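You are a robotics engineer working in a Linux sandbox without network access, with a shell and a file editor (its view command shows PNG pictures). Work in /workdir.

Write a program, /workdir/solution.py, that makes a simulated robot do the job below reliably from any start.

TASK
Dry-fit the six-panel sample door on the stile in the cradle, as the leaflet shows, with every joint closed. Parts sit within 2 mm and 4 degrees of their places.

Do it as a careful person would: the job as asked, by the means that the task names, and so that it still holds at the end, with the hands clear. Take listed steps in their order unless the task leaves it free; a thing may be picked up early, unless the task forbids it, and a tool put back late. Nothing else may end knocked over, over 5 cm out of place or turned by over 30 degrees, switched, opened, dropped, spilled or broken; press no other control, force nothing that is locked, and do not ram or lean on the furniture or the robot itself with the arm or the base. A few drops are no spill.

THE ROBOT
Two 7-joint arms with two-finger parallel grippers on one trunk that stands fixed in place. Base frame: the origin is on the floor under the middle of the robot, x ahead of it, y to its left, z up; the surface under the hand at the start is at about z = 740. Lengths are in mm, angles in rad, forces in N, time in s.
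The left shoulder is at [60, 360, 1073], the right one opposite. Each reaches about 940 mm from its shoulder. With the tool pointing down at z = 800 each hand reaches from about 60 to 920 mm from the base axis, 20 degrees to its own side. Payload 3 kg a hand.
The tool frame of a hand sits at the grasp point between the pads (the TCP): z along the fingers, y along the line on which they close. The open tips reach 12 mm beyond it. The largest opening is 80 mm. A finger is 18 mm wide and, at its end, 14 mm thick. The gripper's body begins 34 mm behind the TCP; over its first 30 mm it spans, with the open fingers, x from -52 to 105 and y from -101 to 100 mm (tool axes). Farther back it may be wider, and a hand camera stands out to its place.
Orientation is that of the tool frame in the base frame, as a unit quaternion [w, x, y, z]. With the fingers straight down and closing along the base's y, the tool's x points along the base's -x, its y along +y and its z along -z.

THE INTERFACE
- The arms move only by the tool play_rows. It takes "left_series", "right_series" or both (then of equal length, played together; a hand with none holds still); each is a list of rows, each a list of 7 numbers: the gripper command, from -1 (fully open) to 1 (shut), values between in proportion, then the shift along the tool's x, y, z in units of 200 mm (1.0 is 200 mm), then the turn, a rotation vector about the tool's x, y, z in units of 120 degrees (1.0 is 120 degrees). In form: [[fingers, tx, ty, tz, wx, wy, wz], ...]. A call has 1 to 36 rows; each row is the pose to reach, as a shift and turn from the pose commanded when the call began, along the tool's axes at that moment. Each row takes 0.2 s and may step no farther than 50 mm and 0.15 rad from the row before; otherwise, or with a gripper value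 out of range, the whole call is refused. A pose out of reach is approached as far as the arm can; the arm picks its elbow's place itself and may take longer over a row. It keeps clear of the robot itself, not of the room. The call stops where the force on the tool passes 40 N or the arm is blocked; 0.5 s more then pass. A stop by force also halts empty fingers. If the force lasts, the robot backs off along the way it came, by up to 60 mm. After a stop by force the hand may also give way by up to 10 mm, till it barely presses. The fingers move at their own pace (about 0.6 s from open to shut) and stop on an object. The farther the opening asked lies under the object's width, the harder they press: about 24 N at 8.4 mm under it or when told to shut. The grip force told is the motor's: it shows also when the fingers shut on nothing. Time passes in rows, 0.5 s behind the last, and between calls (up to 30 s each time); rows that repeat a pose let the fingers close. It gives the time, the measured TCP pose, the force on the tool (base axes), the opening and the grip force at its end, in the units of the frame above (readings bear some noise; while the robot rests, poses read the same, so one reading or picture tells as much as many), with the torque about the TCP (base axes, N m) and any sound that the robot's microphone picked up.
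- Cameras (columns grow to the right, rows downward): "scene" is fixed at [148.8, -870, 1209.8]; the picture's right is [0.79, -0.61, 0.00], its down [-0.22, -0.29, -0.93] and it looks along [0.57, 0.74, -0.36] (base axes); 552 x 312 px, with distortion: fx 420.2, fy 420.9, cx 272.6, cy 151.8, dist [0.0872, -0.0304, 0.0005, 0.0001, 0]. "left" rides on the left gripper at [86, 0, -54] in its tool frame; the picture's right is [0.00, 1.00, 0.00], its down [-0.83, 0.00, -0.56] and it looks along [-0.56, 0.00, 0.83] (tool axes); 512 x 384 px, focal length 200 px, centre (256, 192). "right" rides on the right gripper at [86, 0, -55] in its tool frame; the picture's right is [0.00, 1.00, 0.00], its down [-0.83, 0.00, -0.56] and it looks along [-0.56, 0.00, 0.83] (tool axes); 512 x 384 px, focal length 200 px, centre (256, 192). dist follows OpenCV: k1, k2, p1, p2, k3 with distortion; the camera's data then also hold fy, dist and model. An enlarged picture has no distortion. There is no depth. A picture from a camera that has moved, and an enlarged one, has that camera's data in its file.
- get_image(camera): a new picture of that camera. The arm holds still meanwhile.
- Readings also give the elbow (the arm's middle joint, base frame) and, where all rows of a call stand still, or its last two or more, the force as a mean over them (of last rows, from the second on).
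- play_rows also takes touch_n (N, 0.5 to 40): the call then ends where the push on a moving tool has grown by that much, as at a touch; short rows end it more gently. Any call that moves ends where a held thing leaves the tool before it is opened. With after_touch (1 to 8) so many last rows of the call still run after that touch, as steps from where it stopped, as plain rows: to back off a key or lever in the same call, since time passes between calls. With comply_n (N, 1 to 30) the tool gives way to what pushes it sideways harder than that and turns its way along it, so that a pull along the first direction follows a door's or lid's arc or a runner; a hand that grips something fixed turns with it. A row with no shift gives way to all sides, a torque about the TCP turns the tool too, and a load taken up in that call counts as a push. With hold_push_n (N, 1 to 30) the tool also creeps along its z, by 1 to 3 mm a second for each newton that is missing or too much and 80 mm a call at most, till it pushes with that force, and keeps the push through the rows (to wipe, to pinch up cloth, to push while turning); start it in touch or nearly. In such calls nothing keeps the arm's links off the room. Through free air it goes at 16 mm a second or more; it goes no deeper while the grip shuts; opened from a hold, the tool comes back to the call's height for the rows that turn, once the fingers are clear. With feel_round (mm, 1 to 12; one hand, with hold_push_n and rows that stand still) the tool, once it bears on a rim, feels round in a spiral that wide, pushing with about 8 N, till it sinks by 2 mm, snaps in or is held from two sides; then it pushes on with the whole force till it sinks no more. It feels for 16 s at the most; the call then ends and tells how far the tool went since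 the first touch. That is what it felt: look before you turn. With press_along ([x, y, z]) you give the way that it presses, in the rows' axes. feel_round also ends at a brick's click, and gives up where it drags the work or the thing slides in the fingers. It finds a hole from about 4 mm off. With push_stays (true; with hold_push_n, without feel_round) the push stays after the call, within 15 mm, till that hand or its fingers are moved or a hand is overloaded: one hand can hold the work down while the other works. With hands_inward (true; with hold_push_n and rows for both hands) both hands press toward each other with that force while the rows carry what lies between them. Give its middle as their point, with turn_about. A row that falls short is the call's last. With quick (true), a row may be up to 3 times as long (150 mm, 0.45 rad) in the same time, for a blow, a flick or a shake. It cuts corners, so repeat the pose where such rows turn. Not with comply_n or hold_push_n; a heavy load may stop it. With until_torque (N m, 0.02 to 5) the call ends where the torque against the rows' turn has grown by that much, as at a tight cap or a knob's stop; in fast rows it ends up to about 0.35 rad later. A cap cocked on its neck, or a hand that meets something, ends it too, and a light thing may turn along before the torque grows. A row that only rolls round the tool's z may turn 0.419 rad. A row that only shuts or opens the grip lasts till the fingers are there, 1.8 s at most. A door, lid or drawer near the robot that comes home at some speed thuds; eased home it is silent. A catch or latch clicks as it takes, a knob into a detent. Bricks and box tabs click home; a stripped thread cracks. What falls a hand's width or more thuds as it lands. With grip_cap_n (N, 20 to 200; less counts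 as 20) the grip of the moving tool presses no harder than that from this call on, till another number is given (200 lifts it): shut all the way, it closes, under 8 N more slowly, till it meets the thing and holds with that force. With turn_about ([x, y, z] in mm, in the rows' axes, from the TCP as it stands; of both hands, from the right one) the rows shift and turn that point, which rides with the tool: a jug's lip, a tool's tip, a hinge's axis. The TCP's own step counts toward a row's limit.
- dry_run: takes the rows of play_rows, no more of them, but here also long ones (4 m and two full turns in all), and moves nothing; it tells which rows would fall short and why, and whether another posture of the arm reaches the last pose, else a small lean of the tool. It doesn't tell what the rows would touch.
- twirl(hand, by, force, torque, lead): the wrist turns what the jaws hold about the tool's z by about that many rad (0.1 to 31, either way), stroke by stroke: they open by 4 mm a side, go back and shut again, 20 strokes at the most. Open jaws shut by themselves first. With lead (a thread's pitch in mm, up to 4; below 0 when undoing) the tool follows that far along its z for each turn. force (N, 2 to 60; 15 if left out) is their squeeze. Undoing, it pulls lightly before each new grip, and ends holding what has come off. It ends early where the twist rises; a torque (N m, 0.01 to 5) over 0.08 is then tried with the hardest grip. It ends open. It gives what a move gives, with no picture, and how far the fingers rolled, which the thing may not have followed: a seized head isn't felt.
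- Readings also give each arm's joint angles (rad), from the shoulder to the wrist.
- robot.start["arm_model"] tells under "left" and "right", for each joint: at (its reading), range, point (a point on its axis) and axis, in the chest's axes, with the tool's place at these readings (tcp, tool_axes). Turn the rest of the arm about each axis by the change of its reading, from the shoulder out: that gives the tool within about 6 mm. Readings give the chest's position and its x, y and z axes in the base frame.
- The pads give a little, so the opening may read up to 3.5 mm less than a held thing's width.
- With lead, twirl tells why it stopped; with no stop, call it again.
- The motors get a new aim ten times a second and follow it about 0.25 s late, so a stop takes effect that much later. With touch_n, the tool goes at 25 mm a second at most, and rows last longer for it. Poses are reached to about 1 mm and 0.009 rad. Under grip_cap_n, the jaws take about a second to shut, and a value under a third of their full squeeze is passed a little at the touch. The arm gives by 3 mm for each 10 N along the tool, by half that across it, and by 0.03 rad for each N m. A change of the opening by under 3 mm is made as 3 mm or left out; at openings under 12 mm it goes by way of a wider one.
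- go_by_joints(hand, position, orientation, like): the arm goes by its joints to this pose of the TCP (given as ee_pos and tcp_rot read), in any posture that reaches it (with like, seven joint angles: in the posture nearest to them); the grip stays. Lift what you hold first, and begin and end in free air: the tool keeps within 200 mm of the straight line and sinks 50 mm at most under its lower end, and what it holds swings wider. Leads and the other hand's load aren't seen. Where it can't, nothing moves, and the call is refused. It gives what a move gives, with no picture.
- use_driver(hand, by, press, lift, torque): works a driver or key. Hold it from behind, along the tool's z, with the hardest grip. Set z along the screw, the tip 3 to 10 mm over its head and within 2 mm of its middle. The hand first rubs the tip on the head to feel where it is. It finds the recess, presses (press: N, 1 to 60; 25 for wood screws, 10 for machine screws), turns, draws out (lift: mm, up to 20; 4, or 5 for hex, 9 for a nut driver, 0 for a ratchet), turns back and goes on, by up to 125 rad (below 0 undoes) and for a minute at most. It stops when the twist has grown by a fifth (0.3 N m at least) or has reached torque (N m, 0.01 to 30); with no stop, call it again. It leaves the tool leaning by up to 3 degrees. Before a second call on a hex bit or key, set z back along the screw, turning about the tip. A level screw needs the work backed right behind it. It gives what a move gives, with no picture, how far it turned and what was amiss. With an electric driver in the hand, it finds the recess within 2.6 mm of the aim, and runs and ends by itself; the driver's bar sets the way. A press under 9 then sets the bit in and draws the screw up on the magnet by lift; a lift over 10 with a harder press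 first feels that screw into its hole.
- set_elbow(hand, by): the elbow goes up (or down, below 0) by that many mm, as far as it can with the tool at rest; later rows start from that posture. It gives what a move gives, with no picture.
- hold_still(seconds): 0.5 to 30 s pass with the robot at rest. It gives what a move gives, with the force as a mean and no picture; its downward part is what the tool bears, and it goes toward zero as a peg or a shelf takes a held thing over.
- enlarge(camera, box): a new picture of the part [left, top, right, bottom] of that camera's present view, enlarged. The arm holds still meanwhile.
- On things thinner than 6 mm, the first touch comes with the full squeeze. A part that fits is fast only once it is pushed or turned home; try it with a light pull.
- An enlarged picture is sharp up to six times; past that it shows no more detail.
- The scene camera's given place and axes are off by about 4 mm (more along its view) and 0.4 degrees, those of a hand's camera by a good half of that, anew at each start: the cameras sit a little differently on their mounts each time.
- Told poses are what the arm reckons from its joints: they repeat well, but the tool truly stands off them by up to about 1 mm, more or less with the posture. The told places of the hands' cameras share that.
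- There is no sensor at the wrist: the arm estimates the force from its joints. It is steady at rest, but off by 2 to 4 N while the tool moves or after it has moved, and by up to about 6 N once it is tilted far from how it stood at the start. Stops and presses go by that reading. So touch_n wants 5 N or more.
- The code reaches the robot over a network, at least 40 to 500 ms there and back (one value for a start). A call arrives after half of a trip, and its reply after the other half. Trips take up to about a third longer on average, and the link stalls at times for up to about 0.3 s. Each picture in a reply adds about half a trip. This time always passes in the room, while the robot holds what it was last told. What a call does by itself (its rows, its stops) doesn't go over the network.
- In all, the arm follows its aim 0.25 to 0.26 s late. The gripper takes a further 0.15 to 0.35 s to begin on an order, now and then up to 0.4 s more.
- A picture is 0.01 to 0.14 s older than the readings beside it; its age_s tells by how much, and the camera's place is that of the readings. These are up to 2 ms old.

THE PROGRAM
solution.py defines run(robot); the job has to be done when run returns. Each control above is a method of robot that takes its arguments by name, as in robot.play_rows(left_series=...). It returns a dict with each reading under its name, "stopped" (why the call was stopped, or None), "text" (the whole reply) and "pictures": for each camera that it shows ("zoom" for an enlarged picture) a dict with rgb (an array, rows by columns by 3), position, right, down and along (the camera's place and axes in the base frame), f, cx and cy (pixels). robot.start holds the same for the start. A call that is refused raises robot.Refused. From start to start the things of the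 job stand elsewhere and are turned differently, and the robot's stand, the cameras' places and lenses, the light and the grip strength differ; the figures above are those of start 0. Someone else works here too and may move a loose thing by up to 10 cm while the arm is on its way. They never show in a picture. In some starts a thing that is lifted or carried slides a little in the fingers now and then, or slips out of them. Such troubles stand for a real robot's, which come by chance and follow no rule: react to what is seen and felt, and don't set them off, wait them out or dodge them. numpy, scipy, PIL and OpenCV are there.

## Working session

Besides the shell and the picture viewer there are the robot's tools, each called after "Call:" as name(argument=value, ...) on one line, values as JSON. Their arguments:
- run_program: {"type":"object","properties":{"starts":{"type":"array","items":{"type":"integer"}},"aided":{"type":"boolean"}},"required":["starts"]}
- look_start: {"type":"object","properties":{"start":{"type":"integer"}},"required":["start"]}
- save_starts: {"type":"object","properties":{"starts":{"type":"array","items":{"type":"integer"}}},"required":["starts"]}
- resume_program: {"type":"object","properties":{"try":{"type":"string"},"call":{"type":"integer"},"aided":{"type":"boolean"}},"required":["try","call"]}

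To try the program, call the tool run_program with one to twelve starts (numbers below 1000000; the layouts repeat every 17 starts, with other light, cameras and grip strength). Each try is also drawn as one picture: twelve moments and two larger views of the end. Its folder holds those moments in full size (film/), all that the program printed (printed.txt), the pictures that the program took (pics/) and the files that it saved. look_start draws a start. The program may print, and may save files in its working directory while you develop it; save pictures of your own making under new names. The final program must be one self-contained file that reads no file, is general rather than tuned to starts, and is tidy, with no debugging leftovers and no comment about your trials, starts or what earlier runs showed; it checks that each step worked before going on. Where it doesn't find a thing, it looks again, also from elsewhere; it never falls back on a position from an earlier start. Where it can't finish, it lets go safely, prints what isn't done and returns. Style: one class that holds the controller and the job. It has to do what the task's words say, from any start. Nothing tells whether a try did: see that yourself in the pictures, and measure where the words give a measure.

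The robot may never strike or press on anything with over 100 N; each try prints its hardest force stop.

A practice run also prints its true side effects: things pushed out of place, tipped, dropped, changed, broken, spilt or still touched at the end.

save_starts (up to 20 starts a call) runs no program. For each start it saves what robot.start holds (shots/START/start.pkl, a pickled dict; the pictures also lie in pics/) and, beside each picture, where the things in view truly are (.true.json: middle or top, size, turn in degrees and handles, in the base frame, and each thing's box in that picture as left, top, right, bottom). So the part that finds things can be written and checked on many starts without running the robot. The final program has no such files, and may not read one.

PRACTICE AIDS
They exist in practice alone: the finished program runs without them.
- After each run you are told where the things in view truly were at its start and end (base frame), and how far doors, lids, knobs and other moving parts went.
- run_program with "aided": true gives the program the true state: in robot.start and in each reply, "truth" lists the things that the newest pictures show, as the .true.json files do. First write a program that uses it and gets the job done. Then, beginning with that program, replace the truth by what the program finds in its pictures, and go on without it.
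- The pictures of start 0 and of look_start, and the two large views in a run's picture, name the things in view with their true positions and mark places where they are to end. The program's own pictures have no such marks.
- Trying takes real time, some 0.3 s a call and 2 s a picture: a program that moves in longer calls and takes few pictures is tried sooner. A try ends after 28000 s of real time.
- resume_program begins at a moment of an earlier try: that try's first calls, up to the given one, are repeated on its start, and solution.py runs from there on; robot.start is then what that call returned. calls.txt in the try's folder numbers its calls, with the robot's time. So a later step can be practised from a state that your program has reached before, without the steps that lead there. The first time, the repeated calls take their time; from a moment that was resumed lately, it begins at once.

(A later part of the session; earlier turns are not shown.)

Call:
run_program(starts=[59,56], aided=true)

```text
start 59: the program ran to its end; ended at 2423 s after 1876 calls; force stops 0; side effects: none; picture: runs/018_start59/film.png
truly, at the start (base frame, mm): door stile middle [715.0, 150.0, 756.0], turned -90.0 degrees; bottom door rail middle [808.0, 463.0, 751.0], turned 21.0 degrees; lock door rail middle [545.0, 379.0, 751.0], turned -134.0 degrees; frieze door rail middle [548.0, 294.0, 751.0], turned 39.0 degrees; top door rail middle [587.0, 602.0, 751.0], turned -32.0 degrees; medium raised panel middle [665.0, -145.0, 779.0], turned -90.0 degrees; medium raised panel middle [665.0, -265.0, 779.0], turned -90.0 degrees; medium muntin middle [612.0, 91.0, 753.0], turned 50.0 degrees; long raised panel middle [590.0, -160.0, 779.0],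 turned -90.0 degrees; long raised panel middle [740.0, -250.0, 779.0], turned -90.0 degrees; long muntin middle [637.0, 239.0, 753.0], turned 125.0 degrees; short raised panel middle [590.0, -280.0, 779.0], turned -90.0 degrees; short raised panel middle [740.0, -130.0, 779.0], turned -90.0 degrees; short muntin middle [552.0, -16.0, 753.0], turned -151.0 degrees; door stile middle [820.0, 150.0, 768.0], turned -90.0 degrees; panel holder middle [665.0, -205.0, 754.0], turned -90.0 degrees
truly, at the end (base frame, mm): door stile middle [708.0, 154.0, 756.0], turned -93.0 degrees; bottom door rail middle [819.0, 321.0, 847.0], turned -90.0 degrees; lock door rail middle [819.0, 191.0, 847.0], turned 90.0 degrees; frieze door rail middle [820.0, 41.0, 847.0], turned -90.0 degrees; top door rail middle [820.0, -34.0, 847.0], turned -90.0 degrees; medium raised panel middle [820.0, 254.0, 809.0], turned -90.0 degrees; medium raised panel middle [820.0, 253.0, 884.0], turned 90.0 degrees; medium muntin middle [820.0, 254.0, 846.0], turned 90.0 degrees; long raised panel middle [819.0, 113.0, 809.0], turned -90.0 degrees; long raised panel middle [820.0, 111.0, 884.0], turned 90.0 degrees; long muntin middle [820.0, 113.0, 846.0], turned -90.0 degrees; short raised panel middle [820.0, 4.0, 809.0], turned -90.0 degrees; short raised panel middle [740.0, -131.0, 779.0], turned -90.0 degrees; short muntin middle [820.0, 3.0, 846.0], turned 90.0 degrees; door stile middle [820.0, 150.0, 768.0], turned -90.0 degrees; rail holder middle [680.0, 495.0, 754.0], turned -90.0 degrees
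Trouble: the short panel is not where it should be.
Trouble: the short panel is not where it should be.
Trouble: the short panel is not where it should be.
Trouble: the short panel is not where it should be.
Trouble: the short panel is not where it should be.
Trouble: the short panel is not where it should be.
Trouble: the short panel is not where it should be.
Trouble: the short panel is not where it should be.
Trouble: the short panel is not where it should be.
Trouble: the short panel is not where it should be.
Trouble: the short panel is not where it should be.
Trouble: the short panel is not where it should be.
Trouble: the short panel is not where it should be.
Not fitted: short panel, stile.

start 56: the program ran to its end; ended at 2229 s after 2191 calls; force stops 0; side effects: none; picture: runs/018_start56/film.png
truly, at the start (base frame, mm): door stile middle [715.0, 100.0, 756.0], turned -90.0 degrees; bottom door rail middle [645.0, 72.0, 751.0], turned 10.0 degrees; lock door rail middle [782.0, 354.0, 758.0], turned -30.0 degrees; frieze door rail middle [636.0, 413.0, 779.0], turned 36.0 degrees; top door rail middle [866.0, 500.0, 751.0], turned 63.0 degrees; medium raised panel middle [648.0, -262.0, 779.0], turned -59.0 degrees; medium raised panel middle [710.0, -365.0, 779.0], turned -59.0 degrees; medium muntin middle [648.0, 294.0, 753.0], turned -76.0 degrees; long raised panel middle [591.0, -314.0, 779.0], turned -59.0 degrees; long raised panel middle [766.0, -313.0, 779.0], turned -59.0 degrees; long muntin middle [564.0, 83.0, 753.0], turned -88.0 degrees; short raised panel middle [653.0, -416.0, 779.0], turned -59.0 degrees; short raised panel middle [704.0, -210.0, 779.0], turned -59.0 degrees; short muntin middle [660.0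, -94.0, 753.0], turned 127.0 degrees; door stile middle [883.0, 127.0, 756.0], turned -86.0 degrees; panel holder middle [679.0, -313.0, 754.0], turned -59.0 degrees
truly, at the end (base frame, mm): door stile middle [820.0, 100.0, 926.0], turned -90.0 degrees; bottom door rail middle [820.0, 271.0, 847.0], turned -90.0 degrees; lock door rail middle [820.0, 141.0, 847.0], turned 90.0 degrees; frieze door rail middle [820.0, -8.0, 847.0], turned -90.0 degrees; top door rail middle [820.0, -84.0, 847.0], turned -90.0 degrees; medium raised panel middle [820.0, 203.0, 809.0], turned -90.0 degrees; medium raised panel middle [820.0, 203.0, 884.0], turned -90.0 degrees; medium muntin middle [820.0, 203.0, 846.0], turned -90.0 degrees; long raised panel middle [820.0, 63.0, 809.0], turned -90.0 degrees; long raised panel middle [820.0, 64.0, 884.0], turned 90.0 degrees; long muntin middle [820.0, 63.0, 846.0], turned 90.0 degrees; short raised panel middle [820.0, -47.0, 809.0], turned -90.0 degrees; short raised panel middle [821.0, -46.0, 884.0], turned 90.0 degrees; short muntin middle [821.0, -46.0, 846.0], turned 90.0 degrees; door stile middle [820.0, 100.0, 768.0], turned -90.0 degrees; rail holder middle [680.0, 445.0, 754.0], turned -90.0 degrees
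The door is fitted.
```

```bash
cd /workdir/runs; grep -v "^ *CLOSE_ON\|^ *LET_GO" 018_start56/log.txt | cut -c1-190 | head -150
```

```text
== call 0 t=0 real=0 fitted=-1
survey ()
lacking [] panel holder[ 679 -314  753] cradle[820  99 767] stile[883 126 755] rail holder[680 445 752] leaflet[1097 -244  878] stile[715 100 755] bottomR[645  71 750] topR[866 499 750] lock
== call 127 t=89 real=123 fitted=0
EXAMINE stile
 see stile (883.2 126.4 754.1|-86.1 -0.0 0.6) [true [883.0, 127.0, 756.0] y-86.0 t0] d 0.8/0.1 cam 1.0 1.5 sh0.99 ov1,2 0s
EXAMINE stile
 see stile (715.5 99.3 754.2|-90.0 -0.0 -180.0) [true [715.0, 100.0, 756.0] y-90.0 t180] d 1.3/0.1 cam 0.9 0.7 sh1.00 ov3,4 0s
EXAMINE bottomR
 see bottomR (644.8 71.3 750.2|10.4 0.1 -89.9) [true [645.0, 72.0, 751.0] y10.0 t90] d 0.6/0.2 cam 0.8 1.4 sh0.87 ov5,6 1s
EXAMINE topR
 see topR (866.1 499.5 750.0|63.1 -0.2 -90.2) [true [866.0, 500.0, 751.0] y63.0 t90] d 0.5/0.2 cam 1.3 1.1 sh0.93 ov7,8 0s
EXAMINE friezeR
 see friezeR (635.9 412.9 777.6|-143.9 -0.2 -90.0) [true [636.0, 413.0, 779.0] y36.0 t90] d 0.1/0.1 cam 1.4 0.9 sh0.96 ov9,10 0s
DRAG left stile [  0. 120.][  0. 120.] z[ 0.6  0.  -0.8]
 see stile (882.7 126.0 754.5|-86.2 0.1 0.2) [true [883.0, 127.0, 756.0] y-86.0 t0] d 0.8/0.4 cam 1.0 sh0.99 ov11 0s
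 #242 play_rows left {'touch_n': 5} F [-0.3, -0.5, -0.1] [881.5 126.  782.9] STOP stopped in row 8 (left hand): the force on the tool changed by as much as was asked; the commanded pose now 
 #243 play_rows left {'hold_push_n': 7} F [0.0, -3.5, 7.9] [881.8 245.5 782.8] 
== call 244 t=248 real=264 fitted=0
survey (array([883.15, 245.67, 754.54]),)
lacking [] panel holder[ 679 -314  753] cradle[820  99 766] stile[882 245 755] rail holder[680 444 753] leaflet[1097 -244  878] stile[715  99 755] bottomR[644  72 749] topR[865 500 750] lock
PICK_UP left bottomR ax0 at[ 0. -4. 35.] z[-0.  0. -1.] c1.0 lean0
 see bottomR (644.1 70.9 749.7|10.4 0.1 -89.9) [true [645.0, 72.0, 751.0] y10.0 t90] d 0.9/0.2 cam 0.6 sh0.93 ov12 0s
  #312 play_rows left {'touch_n': 10} F [0.2, -0.8, 1.6] [637.7 104.9 757.4] 
LAY_DOWN left bottomR
 #324 play_rows left {'touch_n': 8} F [1.0, -0.9, 0.5] [577.6 -66.8 757. ] STOP stopped in row 18 (left hand): the force on the tool changed by as much as was asked; the commanded pose now l
 see bottomR (578.8 -101.7 749.5|2.0 0.0 -89.9) [true [579.0, -101.0, 751.0] y2.0 t90] d 0.2/0.1 cam 0.4 sh0.92 ov13 0s
== call 333 t=345 real=365 fitted=0
PICK_UP left stile ax1 at[0. 0. 0.] z[-0.  0. -1.] c0.5 lean0
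 see stile (715.4 99.4 754.6|-90.1 0.3 179.9) [true [715.0, 100.0, 756.0] y-90.0 t180] d 0.9/0.2 cam 1.1 sh0.98 ov14 0s
  #344 play_rows left {'touch_n': 10} F [1.0, -0.7, 0.1] [715.4  99.7 757.5] 
LAY_DOWN left stile
 #359 play_rows left {'touch_n': 8} F [-0.3, -0.3, 0.5] [604.9 169.5 759.1] STOP stopped in row 18 (left hand): the force on the tool changed by as much as was asked; the commanded pose now 
 see stile (605.0 169.5 755.7|-81.2 -0.2 179.8) [true [605.0, 170.0, 756.0] y-81.0 t180] d 0.1/0.3 cam 0.6 sh0.99 ov15 0s
== call 368 t=381 real=409 fitted=0
survey (array([715.44,  99.41, 754.56]),)
lacking [] panel holder[ 679 -314  751] cradle[820  99 766] stile[881 245 757] rail holder[680 445 753] leaflet[1097 -244  878] stile[605 170 756] bottomR[ 579 -101  749] topR[866 500 750] l
DRAG left lockR [-30. -60.][ -60. -120.] z[ 0.  0. -1.]
 see lockR (782.0 353.1 756.2|-29.5 -19.6 -90.0) [true [782.0, 354.0, 758.0] y-30.0 t90] d 1.0/0.2 cam 0.4 sh0.91 ov16 0s
 #562 play_rows left {'touch_n': 5} F [0.5, -0.8, 1.6] [782.2 353.5 784.5] STOP stopped in row 5 (left hand): the force on the tool changed by as much as was asked; the commanded pose now li
 #563 play_rows left {'hold_push_n': 7} F [0.7, -0.6, 6.7] [752.7 293.1 783.9] 
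 #564 play_rows left {'hold_push_n': 7} F [2.4, 0.8, 5.4] [723.4 232.7 773.7] 
== call 565 t=580 real=632 fitted=0
survey (array([723.45, 232.63, 756.24]),)
lacking [] panel holder[ 678 -314  752] cradle[820  99 766] stile[881 246 757] rail holder[680 445 752] leaflet[1097 -244  878] stile[606 169 755] bottomR[ 579 -102  749] topR[868 501 749] l
PICK_UP left stile ax1 at[-60.   0.  13.] z[ 0. -0. -1.] c4.9 lean10
 see stile (881.8 245.5 756.0|-86.0 -0.2 0.0) [true [882.0, 245.0, 756.0] y-86.0 t0] d 0.9/0.8 cam 0.4 sh0.98 ov17 0s
  #632 play_rows left {'touch_n': 10} F [0.9, -0.5, 1.2] [877.  305.5 772.1] 
== call 644 t=660 real=714 fitted=0
INSERT left stile ax1 at[-60.   0.  13.] z[ 0. -0. -1.] c0.5 rel0
 see stile (820.5 98.8 787.2|-90.0 2.4 -1.4) [true [820.0, 99.0, 788.0] y-90.0 t3] d 4.1/2.9 cam 1.1 1.3 sh0.94 ov18,19 0s
 #677 REFUSED go_by_joints it found no way there; nothing moved right [ 1.65  1.31 -0.58  1.15 -0.23  0.01 -0.25] other [820. 159. 808.]
 see stile (820.2 99.7 791.7|-90.0 -0.0 0.4) [true [820.0, 100.0, 793.0] y-90.0 t0] d 1.4/0.1 cam 0.6 1.3 1.7 sh0.95 ov20,21,22 0s
 #706 play_rows left {'touch_n': 9} F [-0.1, -0.4, -0.1] [820.  159.6 790.2] STOP stopped in row 13 (left hand): the force on the tool changed by as much as was asked; the commanded pose now
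 SEAT_HOME stile from 6.8
  see stile (819.9 98.2 775.8|-89.8 -2.4 0.2) [true [820.0, 99.0, 777.0] y-90.0 t2] d 9.4/2.4 cam 0.3 0.9 sh0.97 ov23,24 0s
  PRESS stile [ 0.7  18.01]
   #741 play_rows right {'touch_n': 15} F [2.3, 0.1, 1.5] [821.4 -49.3 814.3] STOP stopped in row 7 (right hand): the force on the tool changed by as much as was asked; the commanded pose no
  see stile (820.6 99.1 775.6|-90.2 -2.5 0.2) [true [820.0, 100.0, 777.0] y-90.0 t2] d 9.1/2.5 cam 0.2 0.4 sh0.92 ov25,26 0s
  PRESS stile [ 0.7  18.24]
   #769 play_rows right {'touch_n': 15} F [2.5, 0.0, 1.3] [822.4 -48.3 813.9] STOP stopped in row 7 (right hand): the force on the tool changed by as much as was asked; the commanded pose no
  see stile (819.9 99.4 775.6|-90.1 -2.5 0.1) [true [820.0, 100.0, 777.0] y-90.0 t2] d 9.1/2.5 cam 1.1 1.0 sh0.96 ov27,28 0s
  PRESS stile [ 0.7  18.19]
   #791 play_rows right {'touch_n': 15} F [2.3, 0.1, 0.9] [821.1 -47.8 814.3] STOP stopped in row 7 (right hand): the force on the tool changed by as much as was asked; the commanded pose no
  see stile (819.2 99.7 775.9|-90.2 -2.5 0.3) [true [820.0, 100.0, 777.0] y-90.0 t2] d 9.4/2.5 cam 0.8 0.8 sh0.96 ov29,30 0s
  PRESS stile [ 0.7  18.54]
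   #821 play_rows right {'touch_n': 15} F [1.7, -0.8, 0.7] [820.  -48.  798.2] STOP stopped in row 14 (right hand): the force on the tool changed by as much as was asked; the commanded pose 
  see stile (819.9 99.7 766.8|-90.2 -0.1 0.3) [true [820.0, 100.0, 768.0] y-90.0 t0] d 0.5/0.4 cam 0.4 0.4 sh0.99 ov31,32 0s
== call 841 t=875 real=976 fitted=1
PICK_UP left friezeR ax0 at[ 0. -4.  0.] z[ 0.  0. -1.] c0.7 lean0
 see friezeR (636.4 412.9 777.6|-143.9 0.9 -89.9) [true [636.0, 413.0, 779.0] y36.0 t90] d 1.3/0.6 cam 1.0 sh0.97 ov33 0s
  #852 play_rows left {'touch_n': 10} F [-0.1, -0.4, 1.1] [636.3 412.4 784.8] 
== call 862 t=898 real=1005 fitted=1
INSERT left friezeR ax0 at[-0. -4. -0.] z[ 1. -0. -0.] c1.0 rel0
 see friezeR (819.7 -8.5 868.7|90.1 -0.2 -179.8) [true [820.0, -8.0, 870.0] y-90.0 t179] d 2.4/0.5 cam 0.7 0.7 sh0.98 ov34,35 0s
 see friezeR (819.7 -8.3 871.1|90.1 -0.1 -179.9) [true [820.0, -8.0, 873.0] y-90.0 t180] d 1.1/0.2 cam 0.9 0.9 sh0.93 ov36,37 0s
 #911 play_rows left {'touch_n': 9} F [-0.3, -0.5, 0.5] [812.2  -8.5 847.2] 
 SEAT_HOME friezeR from -0.6
  see friezeR (820.3 -8.9 845.8|-90.2 -0.0 0.3) [true [820.0, -8.0, 847.0] y-90.0 t180] d 0.9/0.3 cam 0.8 sh0.94 ov38 0s
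== call 929 t=956 real=1101 fitted=2
PICK_UP left lockR ax0 at[ 0. -4.  0.] z[ 0.  0. -1.] c0.8 lean0
 see lockR (728.7 254.3 749.6|-28.2 -0.3 -89.9) [true [728.0, 255.0, 751.0] y-28.0 t90] d 0.3/0.2 cam 1.3 sh0.93 ov39 0s
  #944 play_rows left {'touch_n': 10} F [-0.4, -0.7, 1.4] [728.4 254.5 757.3] 
== call 953 t=984 real=1139 fitted=2
INSERT left lockR ax0 at[-0. -4. -0.] z[ 1. -0.  0.] c1.3 rel0
 see lockR (821.0 140.3 870.0|89.4 0.1 180.0) [true [820.0, 140.0, 872.0] y89.0 t0] d 1.2/0.4 cam 0.6 sh0.97 ov40 0s
 #977 play_rows left {'touch_n': 9} F [1.3, -0.1, 1.9] [812.4 140.8 845.6] 
 SEAT_HOME lockR from -0.8
  see lockR (820.7 140.6 846.1|-90.1 0.0 0.1) [true [820.0, 141.0, 847.0] y89.0 t0] d 0.6/0.1 cam 1.3 sh0.96 ov41 0s
== call 996 t=1030 real=1208 fitted=3
PICK_UP left topR ax0 at[ 0. -4.  0.] z[ 0.2 -0.1 -1. ] c1.1 lean0
 see topR (866.8 499.3 749.4|62.8 -0.1 -90.1) [true [866.0, 500.0, 751.0] y63.0 t90] d 1.7/0.4 cam 1.3 sh0.98 ov42 0s
  #1013 play_rows left {'touch_n': 10} F [-0.1, -0.2, 0.0] [866.3 499.3 757.1] 
== call 1025 t=1063 real=1247 fitted=3
INSERT left topR ax0 at[ 0. -4. -0.] z[ 1.  -0.  -0.3] c1.0 rel0
 see topR (819.1 -84.1 900.4|-89.7 -0.2 0.3) [true [820.0, -84.0, 902.0] y-90.0 t180] d 1.2/0.6 cam 0.8 sh0.94 ov43 0s
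 see topR (820.0 -84.9 871.9|-90.2 -0.1 0.3) [true [820.0, -84.0, 873.0] y-90.0 t180] d 0.9/0.0 cam 0.9 sh0.91 ov44 0s
 #1050 play_rows left {'touch_n': 9} F [-2.1, -0.4, 1.7] [812.6 -84.3 847.7] 
 SEAT_HOME topR from 0.2
  see topR (820.6 -84.0 846.8|-89.8 -0.1 0.3) [true [820.0, -84.0, 847.0] y-90.0 t180] d 1.4/0.6 cam 1.4 sh0.91 ov45 0s
== call 1068 t=1110 real=1313 fitted=4
PICK_UP left bottomR ax0 at[ 0. -8. 17.] z[ 0.  -0.5 -0.9] c2.4 lean0
 see bottomR (578.4 -100.3 749.4|1.9 -0.7 -90.2) [true [579.0, -101.0, 751.0] y2.0 t90] d 2.1/0.7 cam 0.1 sh0.95 ov46 0s
  #1084 play_rows left {'touch_n': 10} F [-0.1, 0.3, -1.2] [577.5 -81.3 760.2] 
== call 1096 t=1143 real=1347 fitted=4
INSERT left bottomR ax0 at[-0. -8. 17.] z[ 0.9 -0.  -0.5] c2.4 rel0
 see bottomR (820.0 269.7 870.1|-89.7 -0.0 0.5) [true [820.0, 270.0, 871.0] y-89.0 t179] d 1.1/0.7 cam 1.1 1.1 sh0.94 ov47,48 0s
 #1133 play_rows left {'touch_n': 9} F [-1.1, -0.8, 3.1] [810.6 270.4 865.5] 
 SEAT_HOME bottomR from 0.7
  see bottomR (820.9 270.3 846.7|-90.1 0.0 0.1) [true [820.0, 271.0, 847.0] y-90.0 t180] d 0.9/0.1 cam 0.6 sh0.96 ov49 0s
== call 1151 t=1201 real=1407 fitted=5
PICK_UP left medP ax1 at[26.  0. 11.] z[ 0.1 -0.2 -1. ] c0.7 lean0
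 see medP (647.9 -263.1 777.0|120.9 -0.0 -0.0) [true [648.0, -262.0, 779.0] y-59.0 t0] d 0.9/0.7 cam 0.4 sh0.82 ov50 0s
  #1163 play_rows left {'touch_n': 10} F [0.3, -1.0, 0.1] [ 634.1 -239.9  791.6] 
 see medP (647.2 -262.4 847.1|121.2 -0.3 -1.0) [true [647.0, -262.0, 848.0] y-59.0 t1] d 1.8/1.3 cam 0.7 sh0.87 ov51 0s
== call 1175 t=1228 real=1428 fitted=5
INSERT left medP ax1 at[25.  0. 11.] z[-0.  -0.3 -1. ] c2.5 rel90
 see medP (819.6 203.7 963.7|89.6 -0.3 -0.1) [true [820.0, 204.0, 964.0] y-90.0 t0] d 0.3/0.4 cam 1.2 0.3 sh0.84 ov52,53 1s
 #1206 play_rows left {'touch_n': 9} F [1.0, -1.2, -1.4] [821.4 229.1 957.4] 
 see medP (820.1 202.9 942.6|89.9 0.0 0.1) [true [820.0, 203.0, 943.0] y-90.0 t0] d 0.6/0.4 cam 1.1 1.0 sh0.83 ov54,55 1s
 #1226 play_rows left {'touch_n': 9} F [1.4, 1.1, -0.3] [821.1 228.8 911.4] 
 SEAT_HOME medP from 89.9
  see medP (819.3 202.8 807.8|-90.1 -0.1 -0.0) [true [820.0, 203.0, 809.0] y-90.0 t0] d 1.0/0.2 cam 2.0 sh0.94 ov56 0s
== call 1241 t=1290 real=1482 fitted=6
PICK_UP right shortP ax1 at[-9.  0. 11.] z[-0.4  0.6 -0.7] c0.6 lean0
 see shortP (652.8 -417.0 777.2|121.0 -0.1 0.2) [true [653.0, -416.0, 779.0] y-59.0 t0] d 1.2/0.3 cam 0.7 sh1.00 ov57 0s
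  #1254 play_rows right {'touch_n': 10} F [2.8, -2.1, 0.2] [ 658.4 -426.2  790.1] 
== call 1266 t=1316 real=1500 fitted=6
INSERT right shortP ax1 at[-9. -0. 11.] z[ 0.   0.7 -0.7] c3.2 rel107
 see shortP (819.8 -46.5 964.2|90.0 0.2 -0.4) [true [820.0, -46.0, 965.0] y-90.0 t1] d 0.4/0.6 cam 0.9 0.5 sh0.90 ov58,59 1s
 #1298 play_rows right {'touch_n': 9} F [1.5, -1.5, 0.0] [820.  -57.4 957.8] 
 see shortP (820.0 -46.1 943.7|89.5 -0.3 0.1) [true [820.0, -45.0, 945.0] y-90.0 t0] d 0.5/0.2 cam 0.9 0.5 sh0.90 ov60,61 1s
 #1318 play_rows right {'touch_n': 9} F [2.9, -1.8, 1.1] [819.7 -57.8 929.2] 
  SOUND heard: thud
 SEAT_HOME shortP from 107.9
  see shortP (819.8 -47.1 807.9|-90.3 -0.0 0.2) [true [820.0, -46.0, 809.0] y-90.0 t0] d 0.8/0.3 cam 1.4 sh0.85 ov62 0s
== call 1335 t=1381 real=1549 fitted=7
PICK_UP left longP ax1 at[28.  0. 11.] z[ 0.3 -0.4 -0.9] c0.7 lean0
 see longP (591.1 -313.7 776.9|120.8 -0.0 0.3) [true [591.0, -314.0, 779.0] y-59.0 t0] d 1.2/0.4 cam 1.2 sh0.94 ov63 0s
  #1351 play_rows left {'touch_n': 10} F [-0.4, 1.3, -1.2] [ 575.9 -288.2  791. ] 
== call 1360 t=1411 real=1567 fitted=7
INSERT left longP ax1 at[28.  0. 11.] z[-0.  -0.5 -0.9] c3.2 rel107
 see longP (819.8 61.9 963.5|89.9 0.2 0.1) [true [820.0, 63.0, 965.0] y-90.0 t0] d 0.5/0.1 cam 1.7 0.4 sh0.91 ov64,65 0s
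 #1392 play_rows left {'touch_n': 9} F [0.9, 0.3, -1.4] [820.1  92.4 957.7] 
 see longP (820.8 63.3 943.0|90.1 0.1 0.0) [true [821.0, 65.0, 944.0] y-90.0 t0] d 0.7/0.3 cam 1.4 0.8 sh0.92 ov66,67 0s
 #1412 play_rows left {'touch_n': 9} F [0.9, -0.4, -2.2] [821.1  92.9 928.6] 
  SOUND heard: thud
 SEAT_HOME longP from 107.0
  see longP (820.1 62.7 807.7|-90.0 0.0 0.2) [true [820.0, 63.0, 809.0] y-90.0 t0] d 0.3/0.2 cam 1.6 sh0.96 ov68 0s
== call 1427 t=1471 real=1637 fitted=8
```

View /workdir/runs/018_start56/film.png

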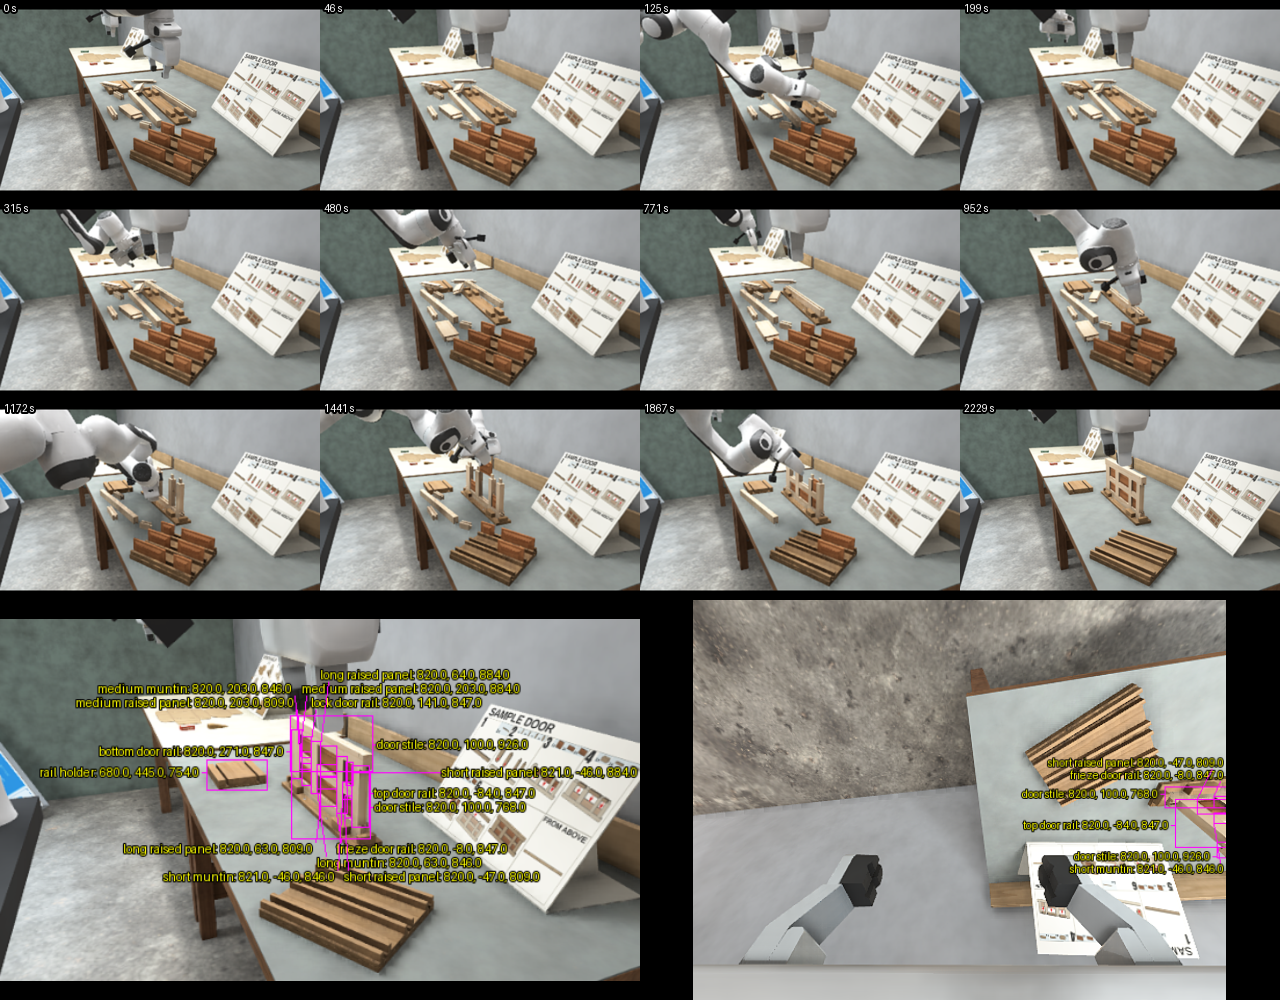

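```bash
cd /workdir/runs; grep -v "^ *CLOSE_ON\|^ *LET_GO" 018_start56/log.txt | cut -c1-150 | tail -n +151 | grep -v "play_rows.*touch_n': 10" | sed 's/play_rows //; s/STOP stopped.*/STOP/'
```

```text
PICK_UP left medM ax1 at[0. 0. 5.] z[ 0.  0. -1.] c0.5 lean0
 see medM (647.5 293.2 752.0|104.4 0.2 -0.2) [true [648.0, 294.0, 753.0] y-76.0 t0] d 0.7/0.6 cam 0.6 sh0.98 ov69 0s
== call 1455 t=1502 real=1670 fitted=8
INSERT left medM ax1 at[0. 0. 5.] z[-0.  0. -1.] c1.1 rel42
 #1473 REFUSED go_by_joints it found no way there; nothing moved right [ 1.57  0.87 -0.55  1.34 -0.61  0.4   0.42] other [821. 203. 956.]
 see medM (821.5 203.5 947.5|89.2 0.1 0.9) [true [821.0, 204.0, 949.0] y-91.0 t1] d 1.0/0.6 cam 0.8 1.4 sh0.96 ov70,71 0s
 #1492 left {'touch_n': 9} F [0.2, -1.6, 0.3] [820.6 202.2 934.1] 
 see medM (820.2 202.2 925.5|89.8 0.3 -0.1) [true [820.0, 203.0, 927.0] y-90.0 t0] d 0.9/0.4 cam 1.1 1.0 sh0.97 ov72,73 0s
 #1516 left {'touch_n': 9} F [0.2, -0.1, 1.4] [820.8 202.6 893.8] 
 SEAT_HOME medM from 40.9
  see medM (821.1 202.3 844.9|-90.5 -0.1 0.6) [true [821.0, 203.0, 846.0] y-90.0 t0] d 0.5/0.7 cam 0.9 sh0.98 ov74 0s
== call 1534 t=1587 real=1801 fitted=9
PICK_UP left longM ax1 at[-32.   0.   5.] z[-0.   0.2 -1. ] c0.8 lean0
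 see longM (563.3 81.8 752.0|91.7 0.4 0.3) [true [564.0, 83.0, 753.0] y-88.0 t0] d 1.2/0.4 cam 0.3 sh0.97 ov75 0s
== call 1557 t=1610 real=1826 fitted=9
INSERT left longM ax1 at[-32.   0.   5.] z[-0.  -0.3 -1. ] c2.2 rel62
 see longM (820.7 61.5 946.7|-90.4 -0.7 0.1) [true [820.0, 62.0, 948.0] y90.0 t1] d 1.1/0.6 cam 0.6 0.9 sh0.95 ov76,77 0s
 #1589 left {'touch_n': 9} F [-0.1, 0.2, 0.1] [820.5  95.4 934.6] 
 see longM (820.6 62.8 926.0|-90.0 0.3 -0.4) [true [820.0, 64.0, 928.0] y90.0 t1] d 0.8/0.4 cam 1.0 1.1 sh0.96 ov78,79 0s
 #1609 left {'touch_n': 9} F [1.3, 0.4, 0.0] [820.4  94.9 905.6] 
 SEAT_HOME longM from 51.9
  see longM (821.0 62.2 845.0|-89.7 0.1 1.2) [true [820.0, 63.0, 846.0] y90.0 t0] d 0.7/1.3 cam 1.5 sh0.97 ov80 0s
== call 1625 t=1675 real=1917 fitted=10
PICK_UP right shortM ax1 at[-14.   0.  -5.] z[-0.3  0.4 -0.9] c1.3 lean0
 see shortM (660.2 -94.5 751.1|127.3 -0.5 179.6) [true [660.0, -94.0, 753.0] y127.0 t0] d 0.9/0.8 cam 0.7 sh0.96 ov81 0s
== call 1651 t=1706 real=1950 fitted=10
INSERT right shortM ax1 at[-14.   0.  -5.] z[ 0.   0.5 -0.9] c1.9 rel62
 see shortM (820.0 -46.6 947.2|89.8 0.4 -179.8) [true [820.0, -46.0, 948.0] y90.0 t1] d 0.1/0.6 cam 0.4 0.4 sh0.93 ov82,83 0s
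 #1682 right {'touch_n': 9} F [1.7, -0.1, 0.9] [820.  -62.5 933.5] 
 see shortM (820.4 -47.5 926.5|89.9 0.3 179.8) [true [820.0, -47.0, 928.0] y90.0 t0] d 0.5/0.5 cam 0.7 0.8 sh0.93 ov84,85 0s
 #1703 right {'touch_n': 9} F [1.6, -1.8, 0.3] [820.4 -62.5 914.5] 
 SEAT_HOME shortM from 61.3
  see shortM (820.3 -46.0 845.3|-90.4 -0.1 0.0) [true [821.0, -46.0, 846.0] y90.0 t0] d 0.6/0.3 cam 0.6 sh0.93 ov86 0s
== call 1720 t=1770 real=2036 fitted=11
PICK_UP right shortP ax1 at[ 9.  0. 11.] z[ 0.3 -0.4 -0.9] c0.8 lean0
 see shortP (703.8 -210.9 777.1|120.8 -0.2 0.0) [true [704.0, -211.0, 779.0] y-59.0 t0] d 0.5/0.7 cam 1.7 sh0.96 ov87 0s
== call 1741 t=1792 real=2062 fitted=11
INSERT right shortP ax1 at[ 9.  0. 11.] z[ 0.   0.5 -0.9] c1.0 rel24
 see shortP (819.2 -46.2 963.4|-90.0 0.3 -0.1) [true [819.0, -46.0, 964.0] y90.0 t0] d 1.6/0.4 cam 1.2 1.4 sh0.93 ov88,89 0s
 #1774 right {'touch_n': 9} F [1.9, -0.7, 0.3] [819.6 -56.6 958.5] 
 see shortP (820.6 -45.5 943.0|-89.9 -0.2 -0.3) [true [821.0, -45.0, 944.0] y90.0 t0] d 0.9/0.3 cam 1.2 1.3 sh0.96 ov90,91 0s
 #1794 right {'touch_n': 9} F [2.3, -0.3, 0.0] [819.8 -57.3 921.6] 
 SEAT_HOME shortP from 24.2
  see shortP (820.4 -46.2 882.9|-90.1 0.1 -0.2) [true [821.0, -46.0, 884.0] y90.0 t0] d 0.8/0.3 cam 1.5 sh0.89 ov92 0s
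== call 1811 t=1862 real=2153 fitted=12
PICK_UP right longP ax1 at[-42.   0.  11.] z[ 0.4 -0.6 -0.7] c1.0 lean0
 see longP (765.6 -313.5 776.7|-59.1 0.1 0.1) [true [766.0, -313.0, 779.0] y-59.0 t0] d 2.3/2.0 cam 0.7 sh0.99 ov93 0s
== call 1834 t=1886 real=2177 fitted=12
INSERT right longP ax1 at[-42.  -0.  11.] z[ 0.   0.7 -0.7] c2.4 rel29
 see longP (819.4 64.0 960.7|89.3 3.5 -0.3) [true [820.0, 65.0, 962.0] y89.0 t4] d 4.0/3.3 cam 1.1 0.8 sh0.95 ov94,95 0s
 see longP (820.5 62.4 964.6|89.9 -0.1 -0.0) [true [821.0, 63.0, 966.0] y90.0 t0] d 0.6/0.3 cam 0.9 0.4 sh0.96 ov96,97 0s
 #1882 right {'touch_n': 9} F [2.2, -1.2, 0.1] [819.5  15.3 958.1] 
 see longP (820.1 63.3 942.9|89.8 -0.2 -0.2) [true [820.0, 64.0, 944.0] y90.0 t0] d 0.5/0.3 cam 1.0 0.2 sh0.98 ov98,99 0s
 #1902 right {'touch_n': 9} F [2.2, -1.2, -0.3] [820.1  15.9 932.9] 
 SEAT_HOME longP from 36.1
  see longP (819.8 63.7 882.8|-90.5 -0.0 1.0) [true [820.0, 64.0, 884.0] y90.0 t0] d 1.1/1.0 cam 1.7 sh0.96 ov100 0s
== call 1919 t=1961 real=2273 fitted=13
PICK_UP right medP ax1 at[-26.   0.  11.] z[-0.1  0.2 -1. ] c0.7 lean0
 see medP (709.4 -366.0 776.9|120.9 0.3 -0.0) [true [710.0, -365.0, 779.0] y-59.0 t0] d 1.3/0.3 cam 0.9 sh0.96 ov101 0s
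== call 1943 t=1986 real=2297 fitted=13
HAND_OVER right medP ax1 at[ 13.   0. -11.] z[-0.  0.  1.] c0.6
 see medP (643.5 60.1 879.6|161.9 48.2 -112.7) [true [643.0, 61.0, 880.0] y-16.0 t104] d 4.9/2.7 cam 1.2 1.0 sh0.92 ov102,103 0s
== call 1979 t=2024 real=2343 fitted=13
INSERT left medP ax1 at[ 13.   0. -11.] z[-0.  0. -1.] c0.5 rel0
 see medP (821.2 204.6 963.9|89.3 1.6 -179.9) [true [821.0, 205.0, 965.0] y-90.0 t178] d 1.2/1.6 cam 1.1 1.2 sh0.90 ov104,105 0s
 see medP (821.3 202.7 963.8|89.8 -0.2 -179.6) [true [821.0, 203.0, 965.0] y-90.0 t180] d 0.6/0.2 cam 0.8 1.0 sh0.96 ov106,107 0s
 #2028 left {'touch_n': 9} F [1.0, -1.2, 1.6] [821.3 213.8 957.3] 
 see medP (821.3 202.5 943.6|89.8 -0.0 -180.0) [true [821.0, 203.0, 945.0] y-90.0 t180] d 0.7/0.2 cam 0.8 1.1 sh0.91 ov108,109 0s
 #2049 left {'touch_n': 9} F [0.1, -0.7, 4.9] [820.8 214.3 896.6] 
 SEAT_HOME medP from 0.1
  see medP (820.6 202.6 882.5|-89.4 -0.0 -0.0) [true [820.0, 203.0, 884.0] y-90.0 t180] d 0.3/0.6 cam 1.3 sh0.95 ov110 0s
== call 2067 t=2108 real=2446 fitted=14
PICK_UP left stile ax1 at[ 0.  0. -8.] z[ 0.1 -0.5 -0.9] c0.7 lean0
 see stile (605.1 170.2 755.7|-81.1 0.0 -179.6) [true [605.0, 170.0, 756.0] y-81.0 t180] d 1.9/0.3 cam 0.6 sh0.98 ov111 0s
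== call 2090 t=2130 real=2475 fitted=14
INSERT left stile ax1 at[ 0.  0. -8.] z[-0.  -0.5 -0.9] c0.6 rel0
 see stile (820.9 98.0 950.0|-90.1 -0.6 -179.9) [true [821.0, 98.0, 951.0] y-90.0 t180] d 0.8/0.4 cam 0.9 0.9 0.3 sh0.98 ov112,113,114 1s
 see stile (820.9 99.8 949.3|-90.2 0.1 -179.8) [true [821.0, 100.0, 950.0] y-90.0 t180] d 0.8/0.5 cam 1.2 1.4 0.5 sh0.96 ov115,116,117 1s
 #2164 left {'touch_n': 9} F [0.2, 0.5, 2.4] [821.4 102.1 935.8] 
 SEAT_HOME stile from 0.3
  see stile (821.1 98.5 924.8|-89.7 0.1 -179.1) [true [820.0, 100.0, 926.0] y-90.0 t180] d 1.0/1.0 cam 1.4 1.4 sh0.94 ov118,119 0s
END real 2594 cpu 143
```

```bash
cd /workdir/runs; grep -n "SOUND\|REFUSED\|MISHAP\|LOST\|PRESS\|moved\|STOP\|END" 018_start59/log.txt | cut -c1-130 | head -30; n=$(grep -n -m1 LOST 018_start59/log.txt | cut -d: -f1); sed -n "$((n-6)),$((n+12))p" 018_start59/log.txt | cut -c1-170
```

```text
114:  SOUND heard: thud
209: #1454 REFUSED go_by_joints it found no way there; nothing moved right [ 0.08  1.04  0.46  0.86  0.4   1.09 -1.45] other [ 506
213:MISHAP the short panel is not where it should be
218:MISHAP the short panel is not where it should be
223:MISHAP the short panel is not where it should be
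228:MISHAP the short panel is not where it should be
233:MISHAP the short panel is not where it should be
238:MISHAP the short panel is not where it should be
243:MISHAP the short panel is not where it should be
248:MISHAP the short panel is not where it should be
253:MISHAP the short panel is not where it should be
258:MISHAP the short panel is not where it should be
263:MISHAP the short panel is not where it should be
268:MISHAP the short panel is not where it should be
273:MISHAP the short panel is not where it should be
278:END real 2828 cpu 135sed: invalid option -- '6'
Usage: sed [OPTION]... {script-only-if-no-other-script} [input-file]...

  -n, --quiet, --silent
                 suppress automatic printing of pattern space
      --debug
                 annotate program execution
  -e script, --expression=script
                 add the script to the commands to be executed
  -f script-file, --file=script-file
                 add the contents of script-file to the commands to be executed
  --follow-symlinks
                 follow symlinks when processing in place
  -i[SUFFIX], --in-place[=SUFFIX]
                 edit files in place (makes backup if SUFFIX supplied)
  -l N, --line-length=N
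                 specify the desired line-wrap length for the 'l' command
  --posix
                 disable all GNU extensions.
  -E, -r, --regexp-extended
                 use extended regular expressions in the script
                 (for portability use POSIX -E).
  -s, --separate
                 consider files as separate rather than as a single,
                 continuous long stream.
      --sandbox
                 operate in sandbox mode (disable e/r/w commands).
  -u, --unbuffered
                 load minimal amounts of data from the input files and flush
                 the output buffers more often
  -z, --null-data
                 separate lines by NUL characters
      --help     display this help and exit
      --version  output version information and exit

If no -e, --expression, -f, or --file option is given, then the first
non-option argument is taken as the sed script to interpret.  All
remaining arguments are names of input files; if no input files are
specified, then the standard input is read.

GNU sed home page: <https://www.gnu.org/software/sed/>.
General help using GNU software: <https://www.gnu.org/gethelp/>.
```

```bash
cd /workdir/runs; sed -n "186,222p" 018_start59/log.txt | cut -c1-170; grep -n "^survey" -A1 018_start59/log.txt | tail -3 | cut -c1-700
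```

```text
== call 1308 t=1669 real=1837 fitted=12
HAND_OVER right longP ax1 at[ 28.   0. -11.] z[-0.3  0.   1. ] c1.2
 see longP (586.5 61.3 881.9|26.0 -64.7 59.7) [true [587.0, 60.0, 882.0] y26.0 t78] d 2.7/0.4 cam 0.9 2.1 sh0.90 ov78,79 0s
 CLOSE_ON left longP
  #1328 play_rows left {'touch_n': 10} F [0.8, -4.3, -0.4] [597.9  80.9 905.1] 
 LET_GO right gap13.4 grip30 F[-0.2, 3.7, 0.3]
== call 1344 t=1717 real=1905 fitted=12
INSERT left longP ax1 at[ 28.   0. -11.] z[ 0.  -0.3 -1. ] c1.0 rel16
 see longP (818.5 111.6 962.0|89.8 0.2 -178.9) [true [819.0, 111.0, 963.0] y90.0 t179] d 2.7/0.4 cam 1.1 1.1 sh0.92 ov80,81 0s
 see longP (818.5 113.8 964.4|90.2 -0.3 179.7) [true [819.0, 113.0, 966.0] y90.0 t179] d 1.2/0.1 cam 1.3 1.3 sh0.91 ov82,83 0s
 #1393 play_rows left {'touch_n': 9} F [-0.6, -0.8, 0.7] [819.8 143.7 959.1] 
 see longP (820.0 113.5 942.7|90.0 -0.5 -179.9) [true [820.0, 113.0, 944.0] y90.0 t179] d 1.1/0.3 cam 0.9 1.5 sh0.91 ov84,85 0s
 #1413 play_rows left {'touch_n': 9} F [-1.2, 0.9, -0.3] [819.5 143.2 913.9] 
 LET_GO left gap13.4 grip30 F[-1.2, 0.9, -0.3]
 SEAT_HOME longP from 16.0
  see longP (819.6 111.3 882.6|-89.9 -0.1 0.2) [true [820.0, 111.0, 884.0] y90.0 t180] d 2.4/0.2 cam 1.3 sh0.94 ov86 0s
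== call 1428 t=1816 real=2038 fitted=13
PICK_UP right shortP ax1 at[-9.  0. 11.] z[ 0.   0.7 -0.7] c0.7 lean0
 see shortP (739.9 -130.3 779.4|8.2 89.9 98.2) [true [740.0, -130.0, 779.0] y-90.0 t0] d 1.2/0.2 cam 0.9 sh0.90 ov87 0s
 CLOSE_ON right shortP
  #1440 play_rows right {'touch_n': 10} F [-1.9, 3.2, 0.7] [ 739.9 -143.2  790.7] 
== call 1452 t=1848 real=2074 fitted=13
INSERT right shortP ax1 at[-9.  0. 11.] z[-0.   0.7 -0.7] c1.4 rel29
 #1454 REFUSED go_by_joints it found no way there; nothing moved right [ 0.08  1.04  0.46  0.86  0.4   1.09 -1.45] other [ 506.  576. 1136.]
 see shortP (820.9 8.4 963.5|91.2 -0.2 0.3) [true [821.0, 5.0, 963.0] y-69.0 t90 ERR] d 3.9/0.6 cam 1.3 1.4 sh0.63 ov88,89 1s
 see shortP (820.5 3.9 964.9|90.2 0.2 -0.2) [true [820.0, 1.0, 964.0] y-164.0 t90 ERR] d 1.2/0.2 cam 2.7 1.4 sh0.56 ov90,91 1s
 see shortP (820.5 3.9 964.9|90.2 0.2 -0.2) [true [820.0, 1.0, 964.0] y-164.0 t90 ERR] d 0.0/0.0 cam 0.9 0.2 sh0.57 ov92,93 4s
MISHAP the short panel is not where it should be
== call 1500 t=1904 real=2162 fitted=13
INSERT right shortP ax1 at[-13.  -0.  11.] z[ 0.   0.7 -0.7] c1.5 rel24
 see shortP (819.8 3.5 963.9|90.2 -0.0 0.2) [true [820.0, 1.0, 963.0] y-103.0 t90] d 1.6/0.2 cam 2.2 1.6 sh0.56 ov94,95 1s
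 see shortP (819.8 3.5 963.9|90.2 -0.0 0.2) [true [820.0, 1.0, 963.0] y-103.0 t90] d 0.0/0.0 cam 0.5 0.6 sh0.58 ov96,97 4s
MISHAP the short panel is not where it should be
== call 1530 t=1943 real=2211 fitted=13
INSERT right shortP ax1 at[-13.  -0.  11.] z[ 0.   0.7 -0.7] c1.5 rel24
 see shortP (820.1 3.7 963.8|90.5 0.3 -0.2) [true [820.0, 1.0, 963.0] y-173.0 t90 ERR] d 1.2/0.2 cam 2.8 1.2 sh0.56 ov98,99 1s
 see shortP (820.1 3.7 963.8|90.5 0.3 -0.2) [true [820.0, 1.0, 963.0] y-173.0 t90 ERR] d 0.0/0.0 cam 0.6 0.5 sh0.57 ov100,101 4s
2:survey ()
3-lacking [] rail holder[679 496 753] panel holder[ 665 -204  753] cradle[819 151 767] stile[715 150 756] stile[820 152 767] leaflet[1009 -270  877] lockR[544 380 750] bottomR[807 464 750] longM[636 240 752] friezeR[547 295 750] topR[586 603 750] longP[ 590 -160  778] medM[611  92 752] longP[ 740 -250  779] shortM[552 -15 752] medP[ 665 -265  779] medP[ 665 -145  779] shortP[ 590 -280  778] shortP[ 740 -129  780]
```

```bash
cd /workdir; ls runs/018_start59/pics | head -12; ls runs/018_start59/pics | wc -l; cat runs/018_start59/pics/$(ls runs/018_start59/pics | grep zoom.json | head -1); head -12 runs/018_start59/calls.txt | cut -c1-200; cat dev/t8.py; cat dev/t14.py; du -sh runs/018*
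```

```text
000_left.json
000_left.png
000_right.json
000_right.png
000_scene.json
000_scene.png
006_right.json
006_right.png
007_zoom.json
007_zoom.png
008_zoom.json
008_zoom.png
1736
{"position": [591.1, -565.6, 1070.2], "right": [0.8581, -0.5007, 0.1142], "down": [-0.5119, -0.8519, 0.11], "along": [0.0422, -0.1529, -0.9874], "f": 400.1, "cx": 512.0, "cy": 384.0, "age_s": 0.021}1 2.9 s go_by_joints
2 4.5 s go_by_joints
3 6.1 s go_by_joints
4 7.5 s hold_still
5 7.8 s get_image
6 8.3 s enlarge
7 8.9 s enlarge
8 9.4 s enlarge
9 9.9 s enlarge
10 12.5 s go_by_joints
11 13.8 s hold_still
12 14.1 s get_image
from util import *
def report(th,T,verbose=True):
    bad=[]
    for x in th:
        c=[t for t in T if kindof(t['name']).replace('top','frieze')==x.kind.replace('top','frieze')]
        t=min(c,key=lambda t:length(x.pose[:3,3]-t['centre'])) if c else None
        e=length(x.pose[:3,3]-t['centre']) if t else -1
        if verbose or (e>2.8 and x.kind!='leaflet') or x.share<.66: print(' ',x.kind.ljust(14),pp(x.pose),f'{x.score:6.0f} {x.share:.2f} err {e:.1f}',t and (t['yaw'],t['tilt']))
    print('  missing',[k for k,n in STOCK.items() if sum(x.kind==k for x in th)<n])
if __name__=='__main__':
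  for L in map(int,sys.argv[1].split(',')):
    P=loadS(L); t=time.time(); th=find_things(P,[],[],740); print(L,time.time()-t); [setattr(x,'share',evidence(x,th,nearest(P,x))[1]) for x in th]; report(th,truthof(L),len(sys.argv)>2)
    pickle.dump([(x.kind,x.pose) for x in th],open(f'data/W{L}.pkl','wb'))
from mock import *
import glob
def loadpack(f):
    d=pickle.load(open(f,'rb')); P=unpack(d['V']); th=[make_thing(k,T) for k,T in d['things']]
    return d,P,th
def tru(d,t):
    c=[v for v in d['truth'] if v['name'].split()[-1]==t.kind.split()[-1]]
    return min(c,key=lambda v:length(t.pose[:3,3]-v['centre']))
if __name__=='__main__':
  rng=np.random.default_rng(0)
  for n in map(int,sys.argv[2].split(',')):
    out=[]
    for rep in range(4):
        d,P,th=loadpack(f'runs/{sys.argv[1]}/st/o{n}.pkl'); t=th[d['free'][0]]
        m=Mock(8); m.things=th
        cr=next(x for x in th if x.kind=='cradle'); base=min((x for x in th if x.kind=='stile'),key=lambda x:length(x.pose[:3,3]-cr.pose[:3,3]))
        m.fitted={CRADLE:cr,BASE:base}
        for p in [p for s in STEPS[1:] for p in s]:
            for x in th:
                if x is not t and x.kind==p.kind and length(x.pose[:3,3]-(base.pose@p.seat)[:3,3])<5: m.fitted[p]=x; x.pose=base.pose@p.seat
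        v=tru(d,t); own=P[-1]
        held=length(own.tool[:3,3]-t.pose[:3,3])<45 and v['centre'][2]>860
        if held:
            x,y,z,w=Rotation.from_matrix(own.tool[:3,:3]).as_quat(); m.readings.update({f'{own.hand}_tcp_rot':[w,x,y,z],f'{own.hand}_ee_pos':own.tool[:3,3]})
            piv=own.tool@shift(z=PAD)
        else: piv=frame(base.pose[:3,:3],t.pose[:3,3])
        if rep: t.pose=slides(piv,[rng.normal(0,3)],[rng.normal(0,3)],[rng.normal(0,3)])[0]@t.pose
        if held: m.held[own.hand]=t,inv(own.tool)@t.pose
        t0=time.time(); sh=DoorFitter.observe(m,t,P,piv,slides(piv,(0,-8,8),(0,-8,8),(0,-8,8)),list(m.fitted.values()))
        e=apply(inv(m.door),t.pose[:3,3])-apply(inv(shift(820,150,768)@turn(2,-90)),np.array(v['centre']))
        out.append(f"{e.round(1)} {np.degrees(np.arcsin(t.pose[2,0])):4.1f} {evidence(t,th,P)[1]:.2f} {time.time()-t0:.1f}s")
        if rep==0: mont([draw(p,th) for p in P],f'pics/o{n}.png',2)
    print(n,t.kind,len(P),v['tilt'],' | '.join(out))
318M	runs/018_start56
263M	runs/018_start59
```

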